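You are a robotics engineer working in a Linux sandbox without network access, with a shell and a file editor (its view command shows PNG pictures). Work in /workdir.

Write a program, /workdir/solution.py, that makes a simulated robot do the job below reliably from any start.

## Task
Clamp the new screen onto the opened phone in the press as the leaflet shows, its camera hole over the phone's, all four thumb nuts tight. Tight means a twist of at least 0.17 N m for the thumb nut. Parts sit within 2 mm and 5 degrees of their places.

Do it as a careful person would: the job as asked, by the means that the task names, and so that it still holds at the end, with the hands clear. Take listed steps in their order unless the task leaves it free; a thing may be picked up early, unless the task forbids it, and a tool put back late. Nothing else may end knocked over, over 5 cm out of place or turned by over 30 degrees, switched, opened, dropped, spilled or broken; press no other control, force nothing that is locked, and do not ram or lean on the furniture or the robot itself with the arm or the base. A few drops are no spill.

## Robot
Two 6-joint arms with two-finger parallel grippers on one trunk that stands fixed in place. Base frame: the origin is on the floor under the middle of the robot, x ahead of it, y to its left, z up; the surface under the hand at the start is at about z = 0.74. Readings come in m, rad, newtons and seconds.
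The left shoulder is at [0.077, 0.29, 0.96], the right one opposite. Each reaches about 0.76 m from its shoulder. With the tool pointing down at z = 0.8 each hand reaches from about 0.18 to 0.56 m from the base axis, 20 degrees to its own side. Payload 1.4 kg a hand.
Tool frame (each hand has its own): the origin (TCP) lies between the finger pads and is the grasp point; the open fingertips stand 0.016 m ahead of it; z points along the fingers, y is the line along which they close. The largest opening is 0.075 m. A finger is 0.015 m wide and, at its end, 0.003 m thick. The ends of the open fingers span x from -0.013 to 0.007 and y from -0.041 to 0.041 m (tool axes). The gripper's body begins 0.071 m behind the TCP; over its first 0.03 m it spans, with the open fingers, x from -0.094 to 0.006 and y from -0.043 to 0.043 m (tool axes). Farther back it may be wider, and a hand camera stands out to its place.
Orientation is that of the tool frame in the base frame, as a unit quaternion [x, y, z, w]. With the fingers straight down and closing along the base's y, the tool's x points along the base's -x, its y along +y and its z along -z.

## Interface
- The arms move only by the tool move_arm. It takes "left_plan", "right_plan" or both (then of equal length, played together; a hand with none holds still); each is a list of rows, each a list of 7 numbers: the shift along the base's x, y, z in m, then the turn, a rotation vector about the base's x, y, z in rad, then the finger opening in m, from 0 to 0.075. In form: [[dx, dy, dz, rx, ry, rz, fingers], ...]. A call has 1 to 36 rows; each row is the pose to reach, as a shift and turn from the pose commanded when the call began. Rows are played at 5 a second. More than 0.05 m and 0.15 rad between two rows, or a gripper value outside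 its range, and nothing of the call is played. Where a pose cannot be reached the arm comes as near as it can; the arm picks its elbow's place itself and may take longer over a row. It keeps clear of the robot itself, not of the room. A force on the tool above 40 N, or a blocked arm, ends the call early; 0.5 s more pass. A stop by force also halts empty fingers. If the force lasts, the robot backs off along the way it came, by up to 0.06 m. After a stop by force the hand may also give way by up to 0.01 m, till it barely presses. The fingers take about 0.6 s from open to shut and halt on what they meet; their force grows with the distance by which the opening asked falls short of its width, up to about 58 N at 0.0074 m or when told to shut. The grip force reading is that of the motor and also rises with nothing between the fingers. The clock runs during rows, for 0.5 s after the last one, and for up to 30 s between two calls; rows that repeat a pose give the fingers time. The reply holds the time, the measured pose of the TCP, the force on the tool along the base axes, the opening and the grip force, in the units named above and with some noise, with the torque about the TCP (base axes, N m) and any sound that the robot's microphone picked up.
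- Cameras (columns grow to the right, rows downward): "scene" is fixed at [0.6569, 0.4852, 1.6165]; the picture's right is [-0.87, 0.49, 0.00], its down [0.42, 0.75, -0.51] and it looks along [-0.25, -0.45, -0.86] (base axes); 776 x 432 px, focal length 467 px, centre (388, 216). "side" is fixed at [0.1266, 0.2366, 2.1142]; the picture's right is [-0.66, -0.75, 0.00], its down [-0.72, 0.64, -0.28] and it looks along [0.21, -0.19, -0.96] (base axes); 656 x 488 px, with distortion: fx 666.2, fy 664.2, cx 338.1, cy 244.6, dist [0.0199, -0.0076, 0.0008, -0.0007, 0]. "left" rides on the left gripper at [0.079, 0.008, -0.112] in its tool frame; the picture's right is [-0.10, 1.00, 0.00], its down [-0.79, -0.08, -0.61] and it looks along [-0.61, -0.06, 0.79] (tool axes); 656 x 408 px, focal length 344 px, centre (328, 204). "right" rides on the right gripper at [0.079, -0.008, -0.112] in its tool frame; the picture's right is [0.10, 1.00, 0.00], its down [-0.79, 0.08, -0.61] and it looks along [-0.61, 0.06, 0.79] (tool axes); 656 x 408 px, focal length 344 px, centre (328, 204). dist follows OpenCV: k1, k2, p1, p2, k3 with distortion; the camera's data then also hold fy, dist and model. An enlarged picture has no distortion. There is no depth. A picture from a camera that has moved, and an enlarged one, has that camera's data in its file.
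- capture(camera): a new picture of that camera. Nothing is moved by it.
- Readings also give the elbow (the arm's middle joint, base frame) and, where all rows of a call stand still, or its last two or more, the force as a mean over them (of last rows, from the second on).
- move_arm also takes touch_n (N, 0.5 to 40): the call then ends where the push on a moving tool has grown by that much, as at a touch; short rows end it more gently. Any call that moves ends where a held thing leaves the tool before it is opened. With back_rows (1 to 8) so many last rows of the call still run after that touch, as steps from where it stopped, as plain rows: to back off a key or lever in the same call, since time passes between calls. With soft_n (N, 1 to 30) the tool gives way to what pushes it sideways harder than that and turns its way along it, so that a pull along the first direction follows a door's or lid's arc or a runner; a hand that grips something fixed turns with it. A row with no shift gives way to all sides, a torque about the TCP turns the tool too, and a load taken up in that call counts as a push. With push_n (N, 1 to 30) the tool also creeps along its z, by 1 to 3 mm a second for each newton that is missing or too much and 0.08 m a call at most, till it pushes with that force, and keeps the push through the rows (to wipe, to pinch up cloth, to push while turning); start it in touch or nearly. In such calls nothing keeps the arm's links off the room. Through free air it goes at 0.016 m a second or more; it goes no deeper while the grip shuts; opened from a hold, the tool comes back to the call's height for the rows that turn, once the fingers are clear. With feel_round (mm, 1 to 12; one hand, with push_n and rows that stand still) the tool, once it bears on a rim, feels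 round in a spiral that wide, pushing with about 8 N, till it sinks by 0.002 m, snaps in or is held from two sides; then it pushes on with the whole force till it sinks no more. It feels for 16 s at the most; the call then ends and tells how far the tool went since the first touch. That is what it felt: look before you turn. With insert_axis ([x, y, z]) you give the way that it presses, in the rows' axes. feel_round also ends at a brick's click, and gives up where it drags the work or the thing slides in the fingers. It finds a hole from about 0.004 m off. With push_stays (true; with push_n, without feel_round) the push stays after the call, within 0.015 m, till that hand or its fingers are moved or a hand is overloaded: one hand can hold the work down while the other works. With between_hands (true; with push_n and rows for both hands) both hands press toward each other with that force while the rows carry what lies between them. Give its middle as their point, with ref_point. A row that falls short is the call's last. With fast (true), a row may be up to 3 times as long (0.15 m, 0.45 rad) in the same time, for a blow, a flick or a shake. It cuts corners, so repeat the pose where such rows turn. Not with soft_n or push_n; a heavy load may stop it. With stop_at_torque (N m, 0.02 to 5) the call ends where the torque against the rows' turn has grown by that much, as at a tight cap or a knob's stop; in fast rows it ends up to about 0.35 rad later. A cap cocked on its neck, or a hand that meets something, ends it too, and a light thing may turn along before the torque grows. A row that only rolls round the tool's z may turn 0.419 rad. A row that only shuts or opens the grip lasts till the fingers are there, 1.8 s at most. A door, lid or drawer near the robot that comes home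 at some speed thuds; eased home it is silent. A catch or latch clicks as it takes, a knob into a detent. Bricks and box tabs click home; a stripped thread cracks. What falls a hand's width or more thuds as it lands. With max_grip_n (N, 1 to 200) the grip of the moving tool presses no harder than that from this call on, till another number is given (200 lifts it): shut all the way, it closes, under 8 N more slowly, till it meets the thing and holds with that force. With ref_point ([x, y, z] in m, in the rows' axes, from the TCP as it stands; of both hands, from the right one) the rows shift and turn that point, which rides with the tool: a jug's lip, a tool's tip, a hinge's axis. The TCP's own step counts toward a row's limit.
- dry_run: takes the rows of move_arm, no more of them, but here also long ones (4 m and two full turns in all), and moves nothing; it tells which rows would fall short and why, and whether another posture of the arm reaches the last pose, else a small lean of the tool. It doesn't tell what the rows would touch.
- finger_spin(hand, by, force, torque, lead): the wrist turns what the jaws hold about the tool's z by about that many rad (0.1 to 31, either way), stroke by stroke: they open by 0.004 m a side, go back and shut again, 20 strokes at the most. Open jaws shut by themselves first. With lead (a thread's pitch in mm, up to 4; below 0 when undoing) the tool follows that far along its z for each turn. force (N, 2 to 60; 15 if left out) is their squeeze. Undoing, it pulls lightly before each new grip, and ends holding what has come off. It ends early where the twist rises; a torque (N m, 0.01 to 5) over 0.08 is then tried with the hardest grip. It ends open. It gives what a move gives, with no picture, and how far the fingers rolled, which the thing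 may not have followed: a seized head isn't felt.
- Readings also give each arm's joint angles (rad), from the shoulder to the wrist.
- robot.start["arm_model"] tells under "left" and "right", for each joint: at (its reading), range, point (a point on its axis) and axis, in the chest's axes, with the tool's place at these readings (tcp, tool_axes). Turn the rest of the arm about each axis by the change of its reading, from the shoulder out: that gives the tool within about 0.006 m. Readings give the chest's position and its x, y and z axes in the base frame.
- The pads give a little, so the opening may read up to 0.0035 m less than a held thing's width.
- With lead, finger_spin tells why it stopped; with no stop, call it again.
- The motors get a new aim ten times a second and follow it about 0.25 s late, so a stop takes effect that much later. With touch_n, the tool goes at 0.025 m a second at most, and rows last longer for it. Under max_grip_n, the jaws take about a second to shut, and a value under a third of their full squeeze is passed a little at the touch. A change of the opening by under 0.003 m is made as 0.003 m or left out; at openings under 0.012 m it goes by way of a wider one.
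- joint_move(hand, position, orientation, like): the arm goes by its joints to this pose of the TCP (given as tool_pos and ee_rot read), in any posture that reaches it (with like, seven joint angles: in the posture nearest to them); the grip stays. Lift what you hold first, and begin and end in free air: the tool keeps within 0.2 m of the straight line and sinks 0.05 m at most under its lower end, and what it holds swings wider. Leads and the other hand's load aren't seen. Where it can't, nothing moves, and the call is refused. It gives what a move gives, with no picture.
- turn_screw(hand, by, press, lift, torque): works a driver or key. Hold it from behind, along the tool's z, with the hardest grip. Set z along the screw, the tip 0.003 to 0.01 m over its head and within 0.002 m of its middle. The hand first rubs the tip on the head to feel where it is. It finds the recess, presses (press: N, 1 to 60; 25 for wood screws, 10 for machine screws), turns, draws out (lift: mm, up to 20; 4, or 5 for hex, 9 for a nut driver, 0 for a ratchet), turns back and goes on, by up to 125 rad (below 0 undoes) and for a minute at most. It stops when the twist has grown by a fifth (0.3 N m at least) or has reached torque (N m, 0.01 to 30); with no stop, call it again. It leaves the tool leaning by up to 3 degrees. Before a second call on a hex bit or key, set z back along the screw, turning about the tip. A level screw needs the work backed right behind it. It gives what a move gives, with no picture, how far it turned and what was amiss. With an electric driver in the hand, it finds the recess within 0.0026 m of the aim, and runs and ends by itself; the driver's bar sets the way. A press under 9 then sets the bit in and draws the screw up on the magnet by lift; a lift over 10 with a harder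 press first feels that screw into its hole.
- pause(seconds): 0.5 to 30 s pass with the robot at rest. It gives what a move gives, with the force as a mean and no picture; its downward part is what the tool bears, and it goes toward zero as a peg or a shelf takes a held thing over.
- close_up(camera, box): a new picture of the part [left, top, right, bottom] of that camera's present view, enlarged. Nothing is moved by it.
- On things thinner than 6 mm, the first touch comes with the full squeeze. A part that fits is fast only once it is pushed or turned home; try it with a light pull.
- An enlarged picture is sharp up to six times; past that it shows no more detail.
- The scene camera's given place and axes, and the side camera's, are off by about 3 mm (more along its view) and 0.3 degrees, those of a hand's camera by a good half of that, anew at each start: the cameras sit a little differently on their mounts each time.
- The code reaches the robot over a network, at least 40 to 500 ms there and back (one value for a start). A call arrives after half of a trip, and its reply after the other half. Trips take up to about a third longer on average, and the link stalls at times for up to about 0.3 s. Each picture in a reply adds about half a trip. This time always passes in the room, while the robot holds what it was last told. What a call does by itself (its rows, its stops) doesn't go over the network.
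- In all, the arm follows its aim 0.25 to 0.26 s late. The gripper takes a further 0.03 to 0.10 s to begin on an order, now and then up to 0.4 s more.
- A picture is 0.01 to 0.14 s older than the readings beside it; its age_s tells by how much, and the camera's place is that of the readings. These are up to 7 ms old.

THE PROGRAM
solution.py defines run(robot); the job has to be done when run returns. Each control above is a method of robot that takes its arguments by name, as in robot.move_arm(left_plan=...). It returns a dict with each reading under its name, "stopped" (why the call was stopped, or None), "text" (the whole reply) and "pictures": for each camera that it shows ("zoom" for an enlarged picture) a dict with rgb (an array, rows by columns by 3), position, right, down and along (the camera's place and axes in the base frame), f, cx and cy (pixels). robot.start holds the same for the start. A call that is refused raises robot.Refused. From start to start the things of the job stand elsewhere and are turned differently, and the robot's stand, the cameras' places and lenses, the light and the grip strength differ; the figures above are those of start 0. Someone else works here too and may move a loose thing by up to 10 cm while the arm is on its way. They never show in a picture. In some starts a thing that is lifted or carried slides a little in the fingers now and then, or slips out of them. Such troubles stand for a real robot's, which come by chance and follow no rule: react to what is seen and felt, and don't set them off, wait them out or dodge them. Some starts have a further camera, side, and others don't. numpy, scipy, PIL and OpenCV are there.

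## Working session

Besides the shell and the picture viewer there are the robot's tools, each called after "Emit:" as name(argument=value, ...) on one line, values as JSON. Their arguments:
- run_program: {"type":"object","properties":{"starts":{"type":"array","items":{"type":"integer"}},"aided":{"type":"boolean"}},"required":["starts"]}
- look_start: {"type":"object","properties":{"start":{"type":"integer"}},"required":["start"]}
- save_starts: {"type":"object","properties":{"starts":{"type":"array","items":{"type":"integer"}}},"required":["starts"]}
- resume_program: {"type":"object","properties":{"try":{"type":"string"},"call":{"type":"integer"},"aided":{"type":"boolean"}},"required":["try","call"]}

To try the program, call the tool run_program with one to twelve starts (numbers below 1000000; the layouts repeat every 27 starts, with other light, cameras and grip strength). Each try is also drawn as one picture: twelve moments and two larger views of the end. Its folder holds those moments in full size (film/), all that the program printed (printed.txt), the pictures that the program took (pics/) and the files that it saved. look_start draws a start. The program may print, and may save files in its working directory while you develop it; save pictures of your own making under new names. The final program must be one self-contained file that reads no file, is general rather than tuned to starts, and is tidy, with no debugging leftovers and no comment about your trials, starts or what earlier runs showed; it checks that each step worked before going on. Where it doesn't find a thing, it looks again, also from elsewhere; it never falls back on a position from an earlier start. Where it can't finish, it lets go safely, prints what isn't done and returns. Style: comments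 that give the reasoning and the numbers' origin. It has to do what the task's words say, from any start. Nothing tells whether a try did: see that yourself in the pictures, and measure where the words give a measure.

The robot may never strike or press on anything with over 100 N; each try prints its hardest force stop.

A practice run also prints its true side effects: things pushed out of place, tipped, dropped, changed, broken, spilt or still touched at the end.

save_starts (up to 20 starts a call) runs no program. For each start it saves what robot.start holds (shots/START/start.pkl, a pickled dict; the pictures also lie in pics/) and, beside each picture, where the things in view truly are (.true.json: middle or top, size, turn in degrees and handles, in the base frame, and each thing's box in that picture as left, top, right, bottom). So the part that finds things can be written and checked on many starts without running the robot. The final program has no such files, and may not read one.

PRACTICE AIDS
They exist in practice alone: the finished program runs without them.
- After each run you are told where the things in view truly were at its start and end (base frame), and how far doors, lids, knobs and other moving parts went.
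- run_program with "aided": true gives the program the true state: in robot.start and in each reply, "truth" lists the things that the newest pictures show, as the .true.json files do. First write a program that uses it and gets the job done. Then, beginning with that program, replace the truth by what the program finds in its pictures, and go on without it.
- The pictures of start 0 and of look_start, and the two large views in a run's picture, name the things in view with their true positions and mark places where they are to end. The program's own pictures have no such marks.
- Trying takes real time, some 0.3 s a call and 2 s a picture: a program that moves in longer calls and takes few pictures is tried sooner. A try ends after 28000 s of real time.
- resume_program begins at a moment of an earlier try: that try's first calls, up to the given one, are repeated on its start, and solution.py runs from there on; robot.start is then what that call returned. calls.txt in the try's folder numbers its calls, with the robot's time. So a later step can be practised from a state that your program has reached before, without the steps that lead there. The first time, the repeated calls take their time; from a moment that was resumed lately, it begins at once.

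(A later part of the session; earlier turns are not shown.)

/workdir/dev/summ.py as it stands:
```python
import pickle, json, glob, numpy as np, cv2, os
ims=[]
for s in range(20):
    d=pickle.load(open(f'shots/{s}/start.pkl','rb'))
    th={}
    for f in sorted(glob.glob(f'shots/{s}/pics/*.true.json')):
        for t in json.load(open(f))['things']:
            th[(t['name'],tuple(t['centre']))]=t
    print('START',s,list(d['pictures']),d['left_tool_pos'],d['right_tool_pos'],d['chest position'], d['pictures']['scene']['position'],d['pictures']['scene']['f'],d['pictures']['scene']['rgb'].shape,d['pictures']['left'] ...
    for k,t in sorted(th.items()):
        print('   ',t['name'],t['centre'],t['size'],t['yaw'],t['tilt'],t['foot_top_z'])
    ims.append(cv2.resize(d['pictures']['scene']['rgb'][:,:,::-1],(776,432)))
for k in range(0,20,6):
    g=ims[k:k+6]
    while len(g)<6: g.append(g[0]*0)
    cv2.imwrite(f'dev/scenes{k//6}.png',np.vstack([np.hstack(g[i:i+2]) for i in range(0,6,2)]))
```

```bash
cd /workdir; ls; ls dev runs; cat dev/base.py; cat dev/mont.py
```

```text
dev
pics
runs
shots
solution.py
start0
dev:
an1.py
an2.py
an3.py
base.py
kin.py
m.png
mont.py
scenes0.png
scenes1.png
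scenes2.png
scenes3.png
summ.py
tri.py

runs:
002_start0
004_start0
005_start0
006_start0
007_start0
008_start0
009_start0
010_start0
011_start0
012_start0
013_start0
import numpy as np, cv2, pickle, time
from scipy.spatial.transform import Rotation as Rot
np.set_printoptions(precision=4, suppress=True, linewidth=200)
DOWN = np.diag([-1.0, 1.0, -1.0])
def rv(v): return Rot.from_rotvec(v).as_matrix()
def Rz(a): return rv([0,0,a])
def Ry(a): return rv([0,a,0])
def Rx(a): return rv([a,0,0])
def logR(R): return Rot.from_matrix(R).as_rotvec()
def tool(yaw, tilt): return Rz(yaw)@Ry(-tilt)@DOWN
UP, FORE, BEND, WR = 0.264, np.hypot(.245,.06), np.arctan2(.06,.245), 0.074
HAND = np.array([0.044,0,0.1663])
def ik(p, R, side):
    W = p - R@HAND - [0.06, 0.3*side, 0.96]
    q1 = np.arctan2(W[1], W[0]); M = Rz(-q1)@R@DOWN
    pitch, q5, q6 = Rot.from_matrix(M).as_euler('YXZ')
    r = np.hypot(W[0],W[1]) - 0.02 + WR*np.sin(pitch); h = W[2] + WR*np.cos(pitch)
    c = (r*r+h*h-UP**2-FORE**2)/(2*UP*FORE)
    e = np.arccos(np.clip(c,-1,1))
    q2 = np.arctan2(r,h) - np.arctan2(FORE*np.sin(e), UP+FORE*np.cos(e))
    q3 = e + BEND
    return np.array([q1,q2,q3,pitch+np.pi-q2-q3,q5,q6])
def fk(q, side):
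    q1,q2,q3,q4,q5,q6 = q; pitch = q2+q3+q4-np.pi
    r = 0.02+UP*np.sin(q2)+FORE*np.sin(q2+q3-BEND)-WR*np.sin(pitch); h = UP*np.cos(q2)+FORE*np.cos(q2+q3-BEND)-WR*np.cos(pitch)
    R = Rz(q1)@Ry(pitch)@Rx(q5)@Rz(q6)@DOWN
    return Rz(q1)@[r,0,h]+[0.06,0.3*side,0.96]+R@HAND, R
class Arm:
    def __init__(s, robot, hand):
        s.r, s.h = robot, hand; s.side = 1 if hand=='left' else -1
        s.take(robot.start); s.g = 0.075; s.cp, s.cR = s.p.copy(), s.R.copy()
    def take(s, rep):
        s.rep = rep
        s.p = np.array(rep[s.h+'_tool_pos']); s.R = Rot.from_quat(rep[s.h+'_ee_rot']).as_matrix()
        s.f = np.array(rep[s.h+'_ft_force']); s.t = np.array(rep[s.h+'_ft_torque']); s.w = rep[s.h+'_gripper_width']
        s.q = ik(s.p,s.R,s.side)
        return rep
    def play(s, poses, **kw):
        rows=[[*(p-s.cp), *logR(R@s.cR.T), g] for p,R,g in poses]
        rep = s.take(s.r.move_arm(**{s.h+'_plan': [list(map(float,r)) for r in rows]}, **kw))
        s.cp, s.cR, s.g = poses[-1]
        if rep['stopped']: s.cp, s.cR = s.p.copy(), s.R.copy()
        return rep
    def goto(s, p, R=None, g=None, step=0.03, hold=0, **kw):
        R = s.cR if R is None else R; g = s.g if g is None else g
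        d = np.array(p)-s.cp; w = logR(R@s.cR.T)
        n = int(max(1, np.ceil(np.linalg.norm(d)/step), np.ceil(np.linalg.norm(w)/0.12)))
        P=[(s.cp+d*k/n, rv(w*k/n)@s.cR, g) for k in range(1,n+1)]
        return s.play(P+[P[-1]]*hold, **kw)
    def shift(s, d, **kw): return s.goto(s.cp+d, **kw)
def truth(rep, name):
    return [t for t in rep['truth'] if name in t['name']]
BAND=np.array([8,18,-12,10,10,10])*1e-3
def dither(A,p,R,amp=1.3,n=10,g=None):
    qc=ik(p,R,A.side); P=[]; g=A.g if g is None else g
    for i,a in enumerate(np.linspace(amp,0,n)):
        P+=[(*fk(qc+BAND*a*(-1)**i,A.side),g)]*2
    return A.play(P)
def settle(A,p,R,tol=0.0006,tries=3):
    p=np.array(p,float); c=p.copy()
    for k in range(tries):
        dither(A,c,R)
        e=p-A.p
        if np.linalg.norm(e)<tol: break
        c=c+0.7*e
    return np.linalg.norm(e)
def nearest(rep,name,p):
    return min(truth(rep,name),key=lambda t:np.linalg.norm(np.array(t['centre'])-p))
def last(rep): return [l for l in rep['text'].split('\n') if not l.startswith(('left_','right_','chest','time_s')) and 'joints allow' not in l]
import sys, cv2, numpy as np
out=sys.argv[1]; cols=int(sys.argv[2]); fs=sys.argv[3:]
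ims=[cv2.imread(f) for f in fs]
h=max(i.shape[0] for i in ims); w=max(i.shape[1] for i in ims)
T=[]
for f,i in zip(fs,ims):
    c=np.zeros((h,w,3),np.uint8); c[:i.shape[0],:i.shape[1]]=i
    cv2.putText(c,f.split('/')[-1][:-4],(4,14),0,0.45,(0,255,255),1); T.append(c)
while len(T)%cols: T.append(T[0]*0)
cv2.imwrite(out,np.vstack([np.hstack(T[i:i+cols]) for i in range(0,len(T),cols)]))
```

View /workdir/start0/pics/000_scene.png

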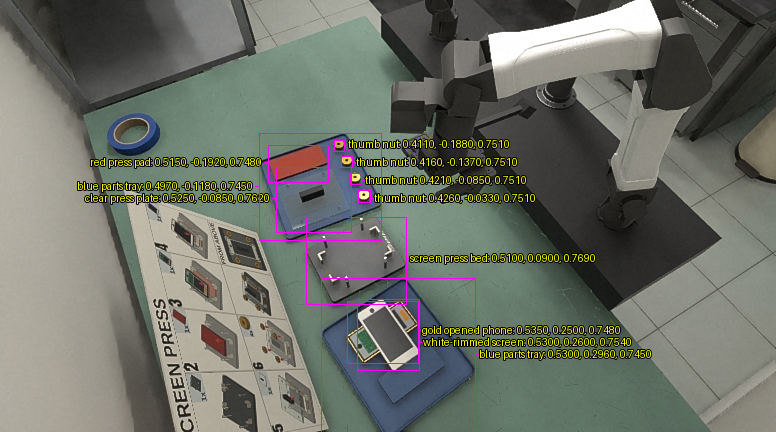

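```bash
cd /workdir; ls runs/002_start0/pics runs/004_start0/pics runs/009_start0/pics | head -120; cat shots/0/pics/000_scene.true.json; python3 dev/summ.py 2>/dev/null | head -80
```

```text
runs/002_start0/pics:
000_left.json
000_left.png
000_right.json
000_right.png
000_scene.json
000_scene.png
000_side.json
000_side.png
001_zoom.json
001_zoom.png
002_zoom.json
002_zoom.png
003_zoom.json
003_zoom.png
004_zoom.json
004_zoom.png
005_zoom.json
005_zoom.png
006_zoom.json
006_zoom.png
007_zoom.json
007_zoom.png
008_zoom.json
008_zoom.png
009_zoom.json
009_zoom.png
010_zoom.json
010_zoom.png
011_zoom.json
011_zoom.png

runs/004_start0/pics:
000_left.json
000_left.png
000_right.json
000_right.png
000_scene.json
000_scene.png
000_side.json
000_side.png
006_left.json
006_left.png
007_zoom.json
007_zoom.png
008_zoom.json
008_zoom.png
009_zoom.json
009_zoom.png
055_zoom.json
055_zoom.png
056_zoom.json
056_zoom.png
057_zoom.json
057_zoom.png
060_zoom.json
060_zoom.png
061_zoom.json
061_zoom.png
062_zoom.json
062_zoom.png
063_zoom.json
063_zoom.png
064_zoom.json
064_zoom.png

runs/009_start0/pics:
000_left.json
000_left.png
000_right.json
000_right.png
000_scene.json
000_scene.png
000_side.json
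000_side.png
007_zoom.json
007_zoom.png
008_scene.json
008_scene.png
012_zoom.json
012_zoom.png
013_scene.json
013_scene.png
015_zoom.json
015_zoom.png
016_scene.json
016_scene.png
018_zoom.json
018_zoom.png
019_scene.json
019_scene.png
026_zoom.json
026_zoom.png
027_scene.json
027_scene.png
032_zoom.json
032_zoom.png
033_scene.json
033_scene.png
038_zoom.json
038_zoom.png
039_scene.json
039_scene.png
041_zoom.json
041_zoom.png
042_scene.json
042_scene.png
044_zoom.json
044_zoom.png
045_scene.json
045_scene.png
047_zoom.json
047_zoom.png
048_scene.json
048_scene.png
050_zoom.json
050_zoom.png
051_scene.json
051_scene.png
053_zoom.json
{"time_s": 0.0, "things": [{"name": "red press pad", "centre": [0.515, -0.192, 0.748], "size": [0.06, 0.126, 0.008], "yaw": -95.0, "tilt": 0, "foot_top_z": [0.744, 0.752], "box": [268, 145, 328, 182]}, {"name": "gold opened phone", "centre": [0.535, 0.25, 0.748], "size": [0.06, 0.126, 0.009], "yaw": -84.0, "tilt": 0, "foot_top_z": [0.744, 0.753], "box": [347, 301, 418, 363]}, {"name": "white-rimmed screen", "centre": [0.53, 0.26, 0.754], "size": [0.06, 0.126, 0.003], "yaw": -175.0, "tilt": 0, "foot_top_z": [0.753, 0.756], "box": [357, 299, 419, 370]}, {"name": "clear press plate", "centre": [0.525, -0.085, 0.762], "size": [0.124, 0.132, 0.036], "yaw": -95.0, "tilt": 0, "foot_top_z": [0.744, 0.78], "box": [276, 167, 351, 232]}, {"name": "thumb nut", "centre": [0.426, -0.033, 0.751], "size": [0.024, 0.024, 0.015], "yaw": -95.0, "tilt": 0, "foot_top_z": [0.744, 0.759], "box": [358, 190, 370, 202]}, {"name": "thumb nut", "centre": [0.421, -0.085, 0.751], "size": [0.024, 0.024, 0.015], "yaw": -95.0, "tilt": 0, "foot_top_z": [0.744, 0.759], "box": [350, 173, 361, 184]}, {"name": "thumb nut", "centre": [0.416, -0.137, 0.751], "size": [0.024, 0.024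, 0.015], "yaw": -95.0, "tilt": 0, "foot_top_z": [0.744, 0.759], "box": [341, 156, 352, 167]}, {"name": "thumb nut", "centre": [0.411, -0.188, 0.751], "size": [0.024, 0.024, 0.015], "yaw": -95.0, "tilt": 0, "foot_top_z": [0.744, 0.759], "box": [334, 140, 344, 151]}, {"name": "screen press bed", "centre": [0.51, 0.09, 0.769], "size": [0.132, 0.166, 0.058], "yaw": -90.0, "tilt": 0, "foot_top_z": [0.74, 0.798], "box": [306, 217, 406, 304]}, {"name": "blue parts tray", "centre": [0.53, 0.296, 0.745], "size": [0.226, 0.2, 0.011], "yaw": -84.0, "tilt": 0, "foot_top_z": [0.74, 0.751], "box": [321, 278, 475, 432]}, {"name": "blue parts tray", "centre": [0.497, -0.118, 0.745], "size": [0.226, 0.22, 0.011], "yaw": -95.0, "tilt": 0, "foot_top_z": [0.74, 0.751], "box": [259, 133, 381, 240]}]}START 0 ['scene', 'right', 'left', 'side'] [0.3068, 0.1328, 0.9602] [0.2617, -0.4628, 1.0016] [0.0001, 0.0001, 0.9598] [0.6569 0.4852 1.6165] 467.4 (432, 776, 3) 343.8 (408, 656, 3)
    blue parts tray [0.497, -0.118, 0.745] [0.226, 0.22, 0.011] -95.0 0 [0.74, 0.751]
    blue parts tray [0.53, 0.296, 0.745] [0.226, 0.2, 0.011] -84.0 0 [0.74, 0.751]
    clear press plate [0.525, -0.085, 0.762] [0.124, 0.132, 0.036] -95.0 0 [0.744, 0.78]
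    gold opened phone [0.535, 0.25, 0.748] [0.06, 0.126, 0.009] -84.0 0 [0.744, 0.753]
    red press pad [0.515, -0.192, 0.748] [0.06, 0.126, 0.008] -95.0 0 [0.744, 0.752]
    screen press bed [0.51, 0.09, 0.769] [0.132, 0.166, 0.058] -90.0 0 [0.74, 0.798]
    thumb nut [0.411, -0.188, 0.751] [0.024, 0.024, 0.015] -95.0 0 [0.744, 0.759]
    thumb nut [0.416, -0.137, 0.751] [0.024, 0.024, 0.015] -95.0 0 [0.744, 0.759]
    thumb nut [0.421, -0.085, 0.751] [0.024, 0.024, 0.015] -95.0 0 [0.744, 0.759]
    thumb nut [0.426, -0.033, 0.751] [0.024, 0.024, 0.015] -95.0 0 [0.744, 0.759]
    white-rimmed screen [0.53, 0.26, 0.754] [0.06, 0.126, 0.003] -175.0 0 [0.753, 0.756]
START 1 ['scene', 'right', 'left', 'side'] [0.2684, 0.0462, 0.9613] [0.3066, -0.2471, 0.9848] [-0.0001, -0.0001, 0.9599] [0.7008 0.3663 1.6002] 461.4 (432, 776, 3) 343.8 (408, 656, 3)
    blue parts tray [0.489, -0.257, 0.745] [0.226, 0.22, 0.011] -90.0 0 [0.74, 0.751]
    blue parts tray [0.53, 0.158, 0.745] [0.226, 0.2, 0.011] -96.0 0 [0.74, 0.751]
    clear press plate [0.514, -0.222, 0.762] [0.124, 0.132, 0.036] -90.0 0 [0.744, 0.78]
    gold opened phone [0.525, 0.112, 0.748] [0.06, 0.126, 0.009] -96.0 0 [0.744, 0.753]
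    red press pad [0.513, -0.33, 0.748] [0.06, 0.126, 0.008] -90.0 0 [0.744, 0.752]
    screen press bed [0.51, -0.06, 0.769] [0.132, 0.166, 0.058] -90.0 0 [0.74, 0.798]
    thumb nut [0.409, -0.335, 0.751] [0.024, 0.024, 0.015] -90.0 0 [0.744, 0.759]
    thumb nut [0.41, -0.283, 0.751] [0.024, 0.024, 0.015] -90.0 0 [0.744, 0.759]
    thumb nut [0.41, -0.231, 0.751] [0.024, 0.024, 0.015] -90.0 0 [0.744, 0.759]
    thumb nut [0.41, -0.179, 0.751] [0.024, 0.024, 0.015] -90.0 0 [0.744, 0.759]
    white-rimmed screen [0.476, 0.198, 0.753] [0.06, 0.126, 0.003] -24.0 1 [0.75, 0.756]
START 2 ['scene', 'right', 'left', 'side'] [0.2723, 0.0358, 0.9612] [0.3444, -0.2495, 0.9959] [-0.0001, 0.0001, 0.9599] [ 0.4608 -0.7969  1.3433] 492.1 (432, 776, 3) 343.8 (408, 656, 3)
    blue parts tray [0.455, 0.17, 0.745] [0.226, 0.2, 0.011] -96.0 0 [0.74, 0.751]
    blue parts tray [0.51, -0.27, 0.745] [0.226, 0.22, 0.011] -90.0 0 [0.74, 0.751]
    clear press plate [0.535, -0.234, 0.762] [0.124, 0.132, 0.036] -90.0 0 [0.744, 0.78]
    gold opened phone [0.451, 0.125, 0.748] [0.06, 0.126, 0.009] -96.0 0 [0.744, 0.753]
    red press pad [0.535, -0.342, 0.748] [0.06, 0.126, 0.008] -90.0 0 [0.744, 0.752]
    screen press bed [0.51, -0.06, 0.769] [0.132, 0.166, 0.058] -90.0 0 [0.74, 0.798]
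    screen press leaflet [0.741, -0.114, 0.873] [0.42, 0.193, 0.265] -92.0 0 [0.74, 1.005]
    thumb nut [0.431, -0.348, 0.751] [0.024, 0.024, 0.015] -90.0 0 [0.744, 0.759]
    thumb nut [0.431, -0.296, 0.751] [0.024, 0.024, 0.015] -90.0 0 [0.744, 0.759]
    thumb nut [0.431, -0.244, 0.751] [0.024, 0.024, 0.015] -90.0 0 [0.744, 0.759]
    thumb nut [0.431, -0.192, 0.751] [0.024, 0.024, 0.015] -90.0 0 [0.744, 0.759]
    white-rimmed screen [0.514, 0.229, 0.752] [0.06, 0.126, 0.003] 155.0 0 [0.751, 0.754]
START 3 ['scene', 'right', 'left', 'side'] [0.2725, 0.0326, 0.9936] [0.3124, -0.2397, 0.9837] [-0.0001, 0.0, 0.96] [ 0.2305 -0.7772  1.3173] 593.5 (432, 776, 3) 343.8 (408, 656, 3)
    blue parts tray [0.51, -0.27, 0.745] [0.226, 0.22, 0.011] -90.0 0 [0.74, 0.751]
    blue parts tray [0.512, 0.173, 0.745] [0.226, 0.2, 0.011] -72.0 0 [0.74, 0.751]
    clear press plate [0.535, -0.234, 0.762] [0.124, 0.132, 0.036] -90.0 0 [0.744, 0.78]
    gold opened phone [0.526, 0.129, 0.748] [0.06, 0.126, 0.009] -72.0 0 [0.744, 0.753]
    red press pad [0.535, -0.342, 0.748] [0.06, 0.126, 0.008] -90.0 0 [0.744, 0.752]
    screen press bed [0.51, -0.06, 0.769] [0.132, 0.166, 0.058] -90.0 0 [0.74, 0.798]
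    thumb nut [0.431, -0.348, 0.751] [0.024, 0.024, 0.015] -90.0 0 [0.744, 0.759]
    thumb nut [0.431, -0.296, 0.751] [0.024, 0.024, 0.015] -90.0 0 [0.744, 0.759]
    thumb nut [0.431, -0.244, 0.751] [0.024, 0.024, 0.015] -90.0 0 [0.744, 0.759]
    thumb nut [0.431, -0.192, 0.751] [0.024, 0.024, 0.015] -90.0 0 [0.744, 0.759]
    white-rimmed screen [0.482, 0.157, 0.754] [0.06, 0.126, 0.003] 24.0 2 [0.751, 0.757]
START 4 ['scene', 'right', 'left', 'side'] [0.3126, 0.1238, 0.9598] [0.2437, -0.485, 0.9831] [0.0001, 0.0, 0.96] [ 0.297  -0.6303  1.6204] 593.5 (432, 776, 3) 343.8 (408, 656, 3)
    blue parts tray [0.479, 0.241, 0.745] [0.226, 0.2, 0.011] -93.0 0 [0.74, 0.751]
    blue parts tray [0.494, -0.171, 0.745] [0.226, 0.22, 0.011] -84.0 0 [0.74, 0.751]
    clear press plate [0.514, -0.133, 0.762] [0.124, 0.132, 0.036] -84.0 0 [0.744, 0.78]
    gold opened phone [0.477, 0.195, 0.748] [0.06, 0.126, 0.009] -93.0 0 [0.744, 0.753]
    red press pad [0.526, -0.24, 0.748] [0.06, 0.126, 0.008] -84.0 0 [0.744, 0.752]
    screen press bed [0.51, 0.04, 0.769] [0.132, 0.166, 0.058] -90.0 0 [0.74, 0.798]
    thumb nut [0.407, -0.102, 0.751] [0.024, 0.024, 0.015] -84.0 0 [0.744, 0.759]
    thumb nut [0.412, -0.154, 0.751] [0.024, 0.024, 0.015] -84.0 0 [0.744, 0.759]
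    thumb nut [0.418, -0.206, 0.751] [0.024, 0.024, 0.015] -84.0 0 [0.744, 0.759]
    thumb nut [0.423, -0.257, 0.751] [0.024, 0.024, 0.015] -84.0 0 [0.744, 0.759]
    white-rimmed screen [0.446, 0.247, 0.754] [0.06, 0.126, 0.003] -159.0 1 [0.751, 0.757]
START 5 ['scene', 'right', 'left', 'side'] [0.32, 0.0914, 0.9606] [0.3354, -0.2075, 0.9893] [0.0001, -0.0001, 0.9598] [0.8525 0.4798 1.5439] 473.9 (432, 776, 3) 343.8 (408, 656, 3)
    blue parts tray [0.543, -0.173, 0.745] [0.226, 0.22, 0.011] -93.0 0 [0.74, 0.751]
    blue parts tray [0.569, 0.242, 0.745] [0.226, 0.2, 0.011] -89.0 0 [0.74, 0.751]
    clear press plate [0.569, -0.139, 0.762] [0.124, 0.132, 0.036] -93.0 0 [0.744, 0.78]
    gold opened phone [0.57, 0.196, 0.748] [0.06, 0.126, 0.009] -89.0 0 [0.744, 0.753]
    red press pad [0.564, -0.246, 0.748] [0.06, 0.126, 0.008] -93.0 0 [0.744, 0.752]
    screen press bed [0.56, 0.04, 0.769] [0.132, 0.166, 0.058] -90.0 0 [0.74, 0.798]
    thumb nut [0.46, -0.247, 0.751] [0.024, 0.024, 0.015] -93.0 0 [0.744, 0.759]
    thumb nut [0.462, -0.195, 0.751] [0.024, 0.024, 0.015] -93.0 0 [0.744, 0.759]
    thumb nut [0.465, -0.143, 0.751] [0.024, 0.024, 0.015] -93.0 0 [0.744, 0.759]
    thumb nut [0.468, -0.091, 0.751] [0.024, 0.024, 0.015] -93.0 0 [0.744, 0.759]
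    white-rimmed screen [0.612, 0.316, 0.752] [0.06, 0.126, 0.003] -69.0 0 [0.751, 0.754]
START 6 ['scene', 'right', 'left', 'side'] [0.2664, 0.0554, 0.9613] [0.2335, -0.498, 0.9579] [-0.0, -0.0, 0.96] [ 0.3141 -0.8448  1.4498] 593.5 (432, 776, 3) 343.8 (408, 656, 3)
    blue parts tray [0.531, 0.217, 0.745] [0.226, 0.2, 0.011] -84.0 0 [0.74, 0.751]
    clear press plate [0.581, -0.171, 0.762] [0.124, 0.132, 0.036] -88.0 0 [0.744, 0.78]
    gold opened phone [0.536, 0.171, 0.748] [0.06, 0.126, 0.009] -84.0 0 [0.744, 0.753]
    red press pad [0.585, -0.279, 0.748] [0.06, 0.126, 0.008] -88.0 0 [0.744, 0.752]
    screen press bed [0.56, -0.01, 0.769] [0.132, 0.166, 0.058] -90.0 0 [0.74, 0.798]
    thumb nut [0.476, -0.133, 0.751] [0.024, 0.024, 0.015] -88.0 0 [0.744, 0.759]
```

```bash
cd /workdir; python3 dev/mont.py dev/m.png 2 runs/002_start0/pics/00{3,4,5,6}_zoom.png runs/002_start0/pics/0{09,10,11}_zoom.png runs/002_start0/pics/008_zoom.png; python3 - <<'E'
import pickle,json,glob
for s in range(20):
    T=json.load(open(f'shots/{s}/pics/000_scene.true.json'))['things']
    for f in glob.glob(f'shots/{s}/pics/*.true.json'):
        for t in json.load(open(f))['things']:
            if t['name'] not in [u['name'] for u in T]: T.append(t)
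    g=lambda n:[t for t in T if n in t['name']]
    def sh(n):
        L=g(n)
        return ('%s(%.3f,%.3f,%d,t%d,z%.3f)'%(n[:5],L[0]['centre'][0],L[0]['centre'][1],L[0]['yaw']+90,L[0]['tilt'],L[0]['foot_top_z'][1])) if L else n+' ?'
    print(s,sh('press bed'),sh('pad'),sh('plate'),sh('phone'),sh('rimmed'))
E
```

```text
0 press(0.510,0.090,0,t0,z0.798) pad(0.515,-0.192,-5,t0,z0.752) plate(0.525,-0.085,-5,t0,z0.780) phone(0.535,0.250,6,t0,z0.753) rimme(0.530,0.260,-85,t0,z0.756)
1 press(0.510,-0.060,0,t0,z0.798) pad(0.513,-0.330,0,t0,z0.752) plate(0.514,-0.222,0,t0,z0.780) phone(0.525,0.112,-6,t0,z0.753) rimme(0.476,0.198,66,t1,z0.756)
2 press(0.510,-0.060,0,t0,z0.798) pad(0.535,-0.342,0,t0,z0.752) plate(0.535,-0.234,0,t0,z0.780) phone(0.451,0.125,-6,t0,z0.753) rimme(0.514,0.229,245,t0,z0.754)
3 press(0.510,-0.060,0,t0,z0.798) pad(0.535,-0.342,0,t0,z0.752) plate(0.535,-0.234,0,t0,z0.780) phone(0.526,0.129,18,t0,z0.753) rimme(0.482,0.157,114,t2,z0.757)
4 press(0.510,0.040,0,t0,z0.798) pad(0.526,-0.240,6,t0,z0.752) plate(0.514,-0.133,6,t0,z0.780) phone(0.477,0.195,-3,t0,z0.753) rimme(0.446,0.247,-69,t1,z0.757)
5 press(0.560,0.040,0,t0,z0.798) pad(0.564,-0.246,-3,t0,z0.752) plate(0.569,-0.139,-3,t0,z0.780) phone(0.570,0.196,1,t0,z0.753) rimme(0.612,0.316,21,t0,z0.754)
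6 press(0.560,-0.010,0,t0,z0.798) pad(0.585,-0.279,2,t0,z0.752) plate(0.581,-0.171,2,t0,z0.780) phone(0.536,0.171,6,t0,z0.753) rimme(0.507,0.194,127,t0,z0.756)
7 press(0.510,-0.010,0,t0,z0.798) pad(0.514,-0.283,-3,t0,z0.752) plate(0.520,-0.175,-3,t0,z0.780) phone(0.520,0.166,5,t0,z0.753) rimme(0.474,0.178,-40,t0,z0.756)
8 press(0.560,0.090,0,t0,z0.798) pad(0.594,-0.198,9,t0,z0.752) plate(0.577,-0.091,9,t0,z0.780) phone(0.556,0.295,5,t0,z0.753) rimme(0.587,0.273,39,t0,z0.756)
9 press(0.560,-0.010,0,t0,z0.798) pad(0.568,-0.282,-1,t0,z0.752) plate(0.570,-0.174,-1,t0,z0.780) phone(0.588,0.173,0,t0,z0.753) rimme(0.567,0.257,-45,t1,z0.756)
10 press(0.510,-0.110,0,t0,z0.798) pad(0.535,-0.392,0,t0,z0.752) plate(0.535,-0.284,0,t0,z0.780) phone(0.523,0.055,0,t0,z0.753) rimme(0.455,0.099,103,t1,z0.757)
11 press(0.560,-0.060,0,t0,z0.798) pad(0.567,-0.333,1,t0,z0.752) plate(0.565,-0.225,1,t0,z0.780) phone(0.569,0.107,-2,t0,z0.753) rimme(0.594,0.223,-11,t11,z0.761)
12 press(0.560,0.040,0,t0,z0.798) pad(0.568,-0.244,-7,t0,z0.752) plate(0.581,-0.137,-7,t0,z0.780) phone(0.529,0.232,-26,t0,z0.753) rimme(0.582,0.290,80,t1,z0.757)
13 press(0.610,0.040,0,t0,z0.798) pad(0.611,-0.236,1,t0,z0.752) plate(0.610,-0.128,1,t0,z0.780) phone(0.586,0.225,-12,t0,z0.753) rimme(0.541,0.328,213,t0,z0.754)
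14 press(0.560,-0.010,0,t0,z0.798) pad(0.584,-0.292,-2,t0,z0.752) plate(0.588,-0.184,-2,t0,z0.780) phone(0.530,0.181,-6,t0,z0.753) rimme(0.489,0.240,38,t1,z0.757)
15 press(0.510,0.040,0,t0,z0.798) pad(0.534,-0.240,2,t0,z0.752) plate(0.531,-0.132,2,t0,z0.780) phone(0.442,0.177,-3,t0,z0.753) rimme(0.501,0.269,76,t6,z0.761)
16 press(0.510,-0.010,0,t0,z0.798) pad(0.531,-0.292,1,t0,z0.752) plate(0.529,-0.184,1,t0,z0.780) phone(0.511,0.199,-8,t0,z0.753) rimme(0.530,0.240,-26,t2,z0.757)
17 press(0.560,-0.010,0,t0,z0.798) pad(0.578,-0.287,1,t0,z0.752) plate(0.575,-0.179,1,t0,z0.780) phone(0.532,0.198,17,t0,z0.753) rimme(0.523,0.251,5,t2,z0.757)
18 press(0.560,-0.110,0,t0,z0.798) pad(0.581,-0.394,12,t0,z0.752) plate(0.559,-0.288,12,t0,z0.780) phone(0.543,0.078,6,t0,z0.753) rimme(0.506,0.093,194,t0,z0.756)
19 press(0.510,0.040,0,t0,z0.798) pad(0.521,-0.247,-9,t0,z0.752) plate(0.538,-0.140,-9,t0,z0.780) phone(0.461,0.221,1,t0,z0.753) rimme(0.476,0.246,48,t0,z0.756)
```

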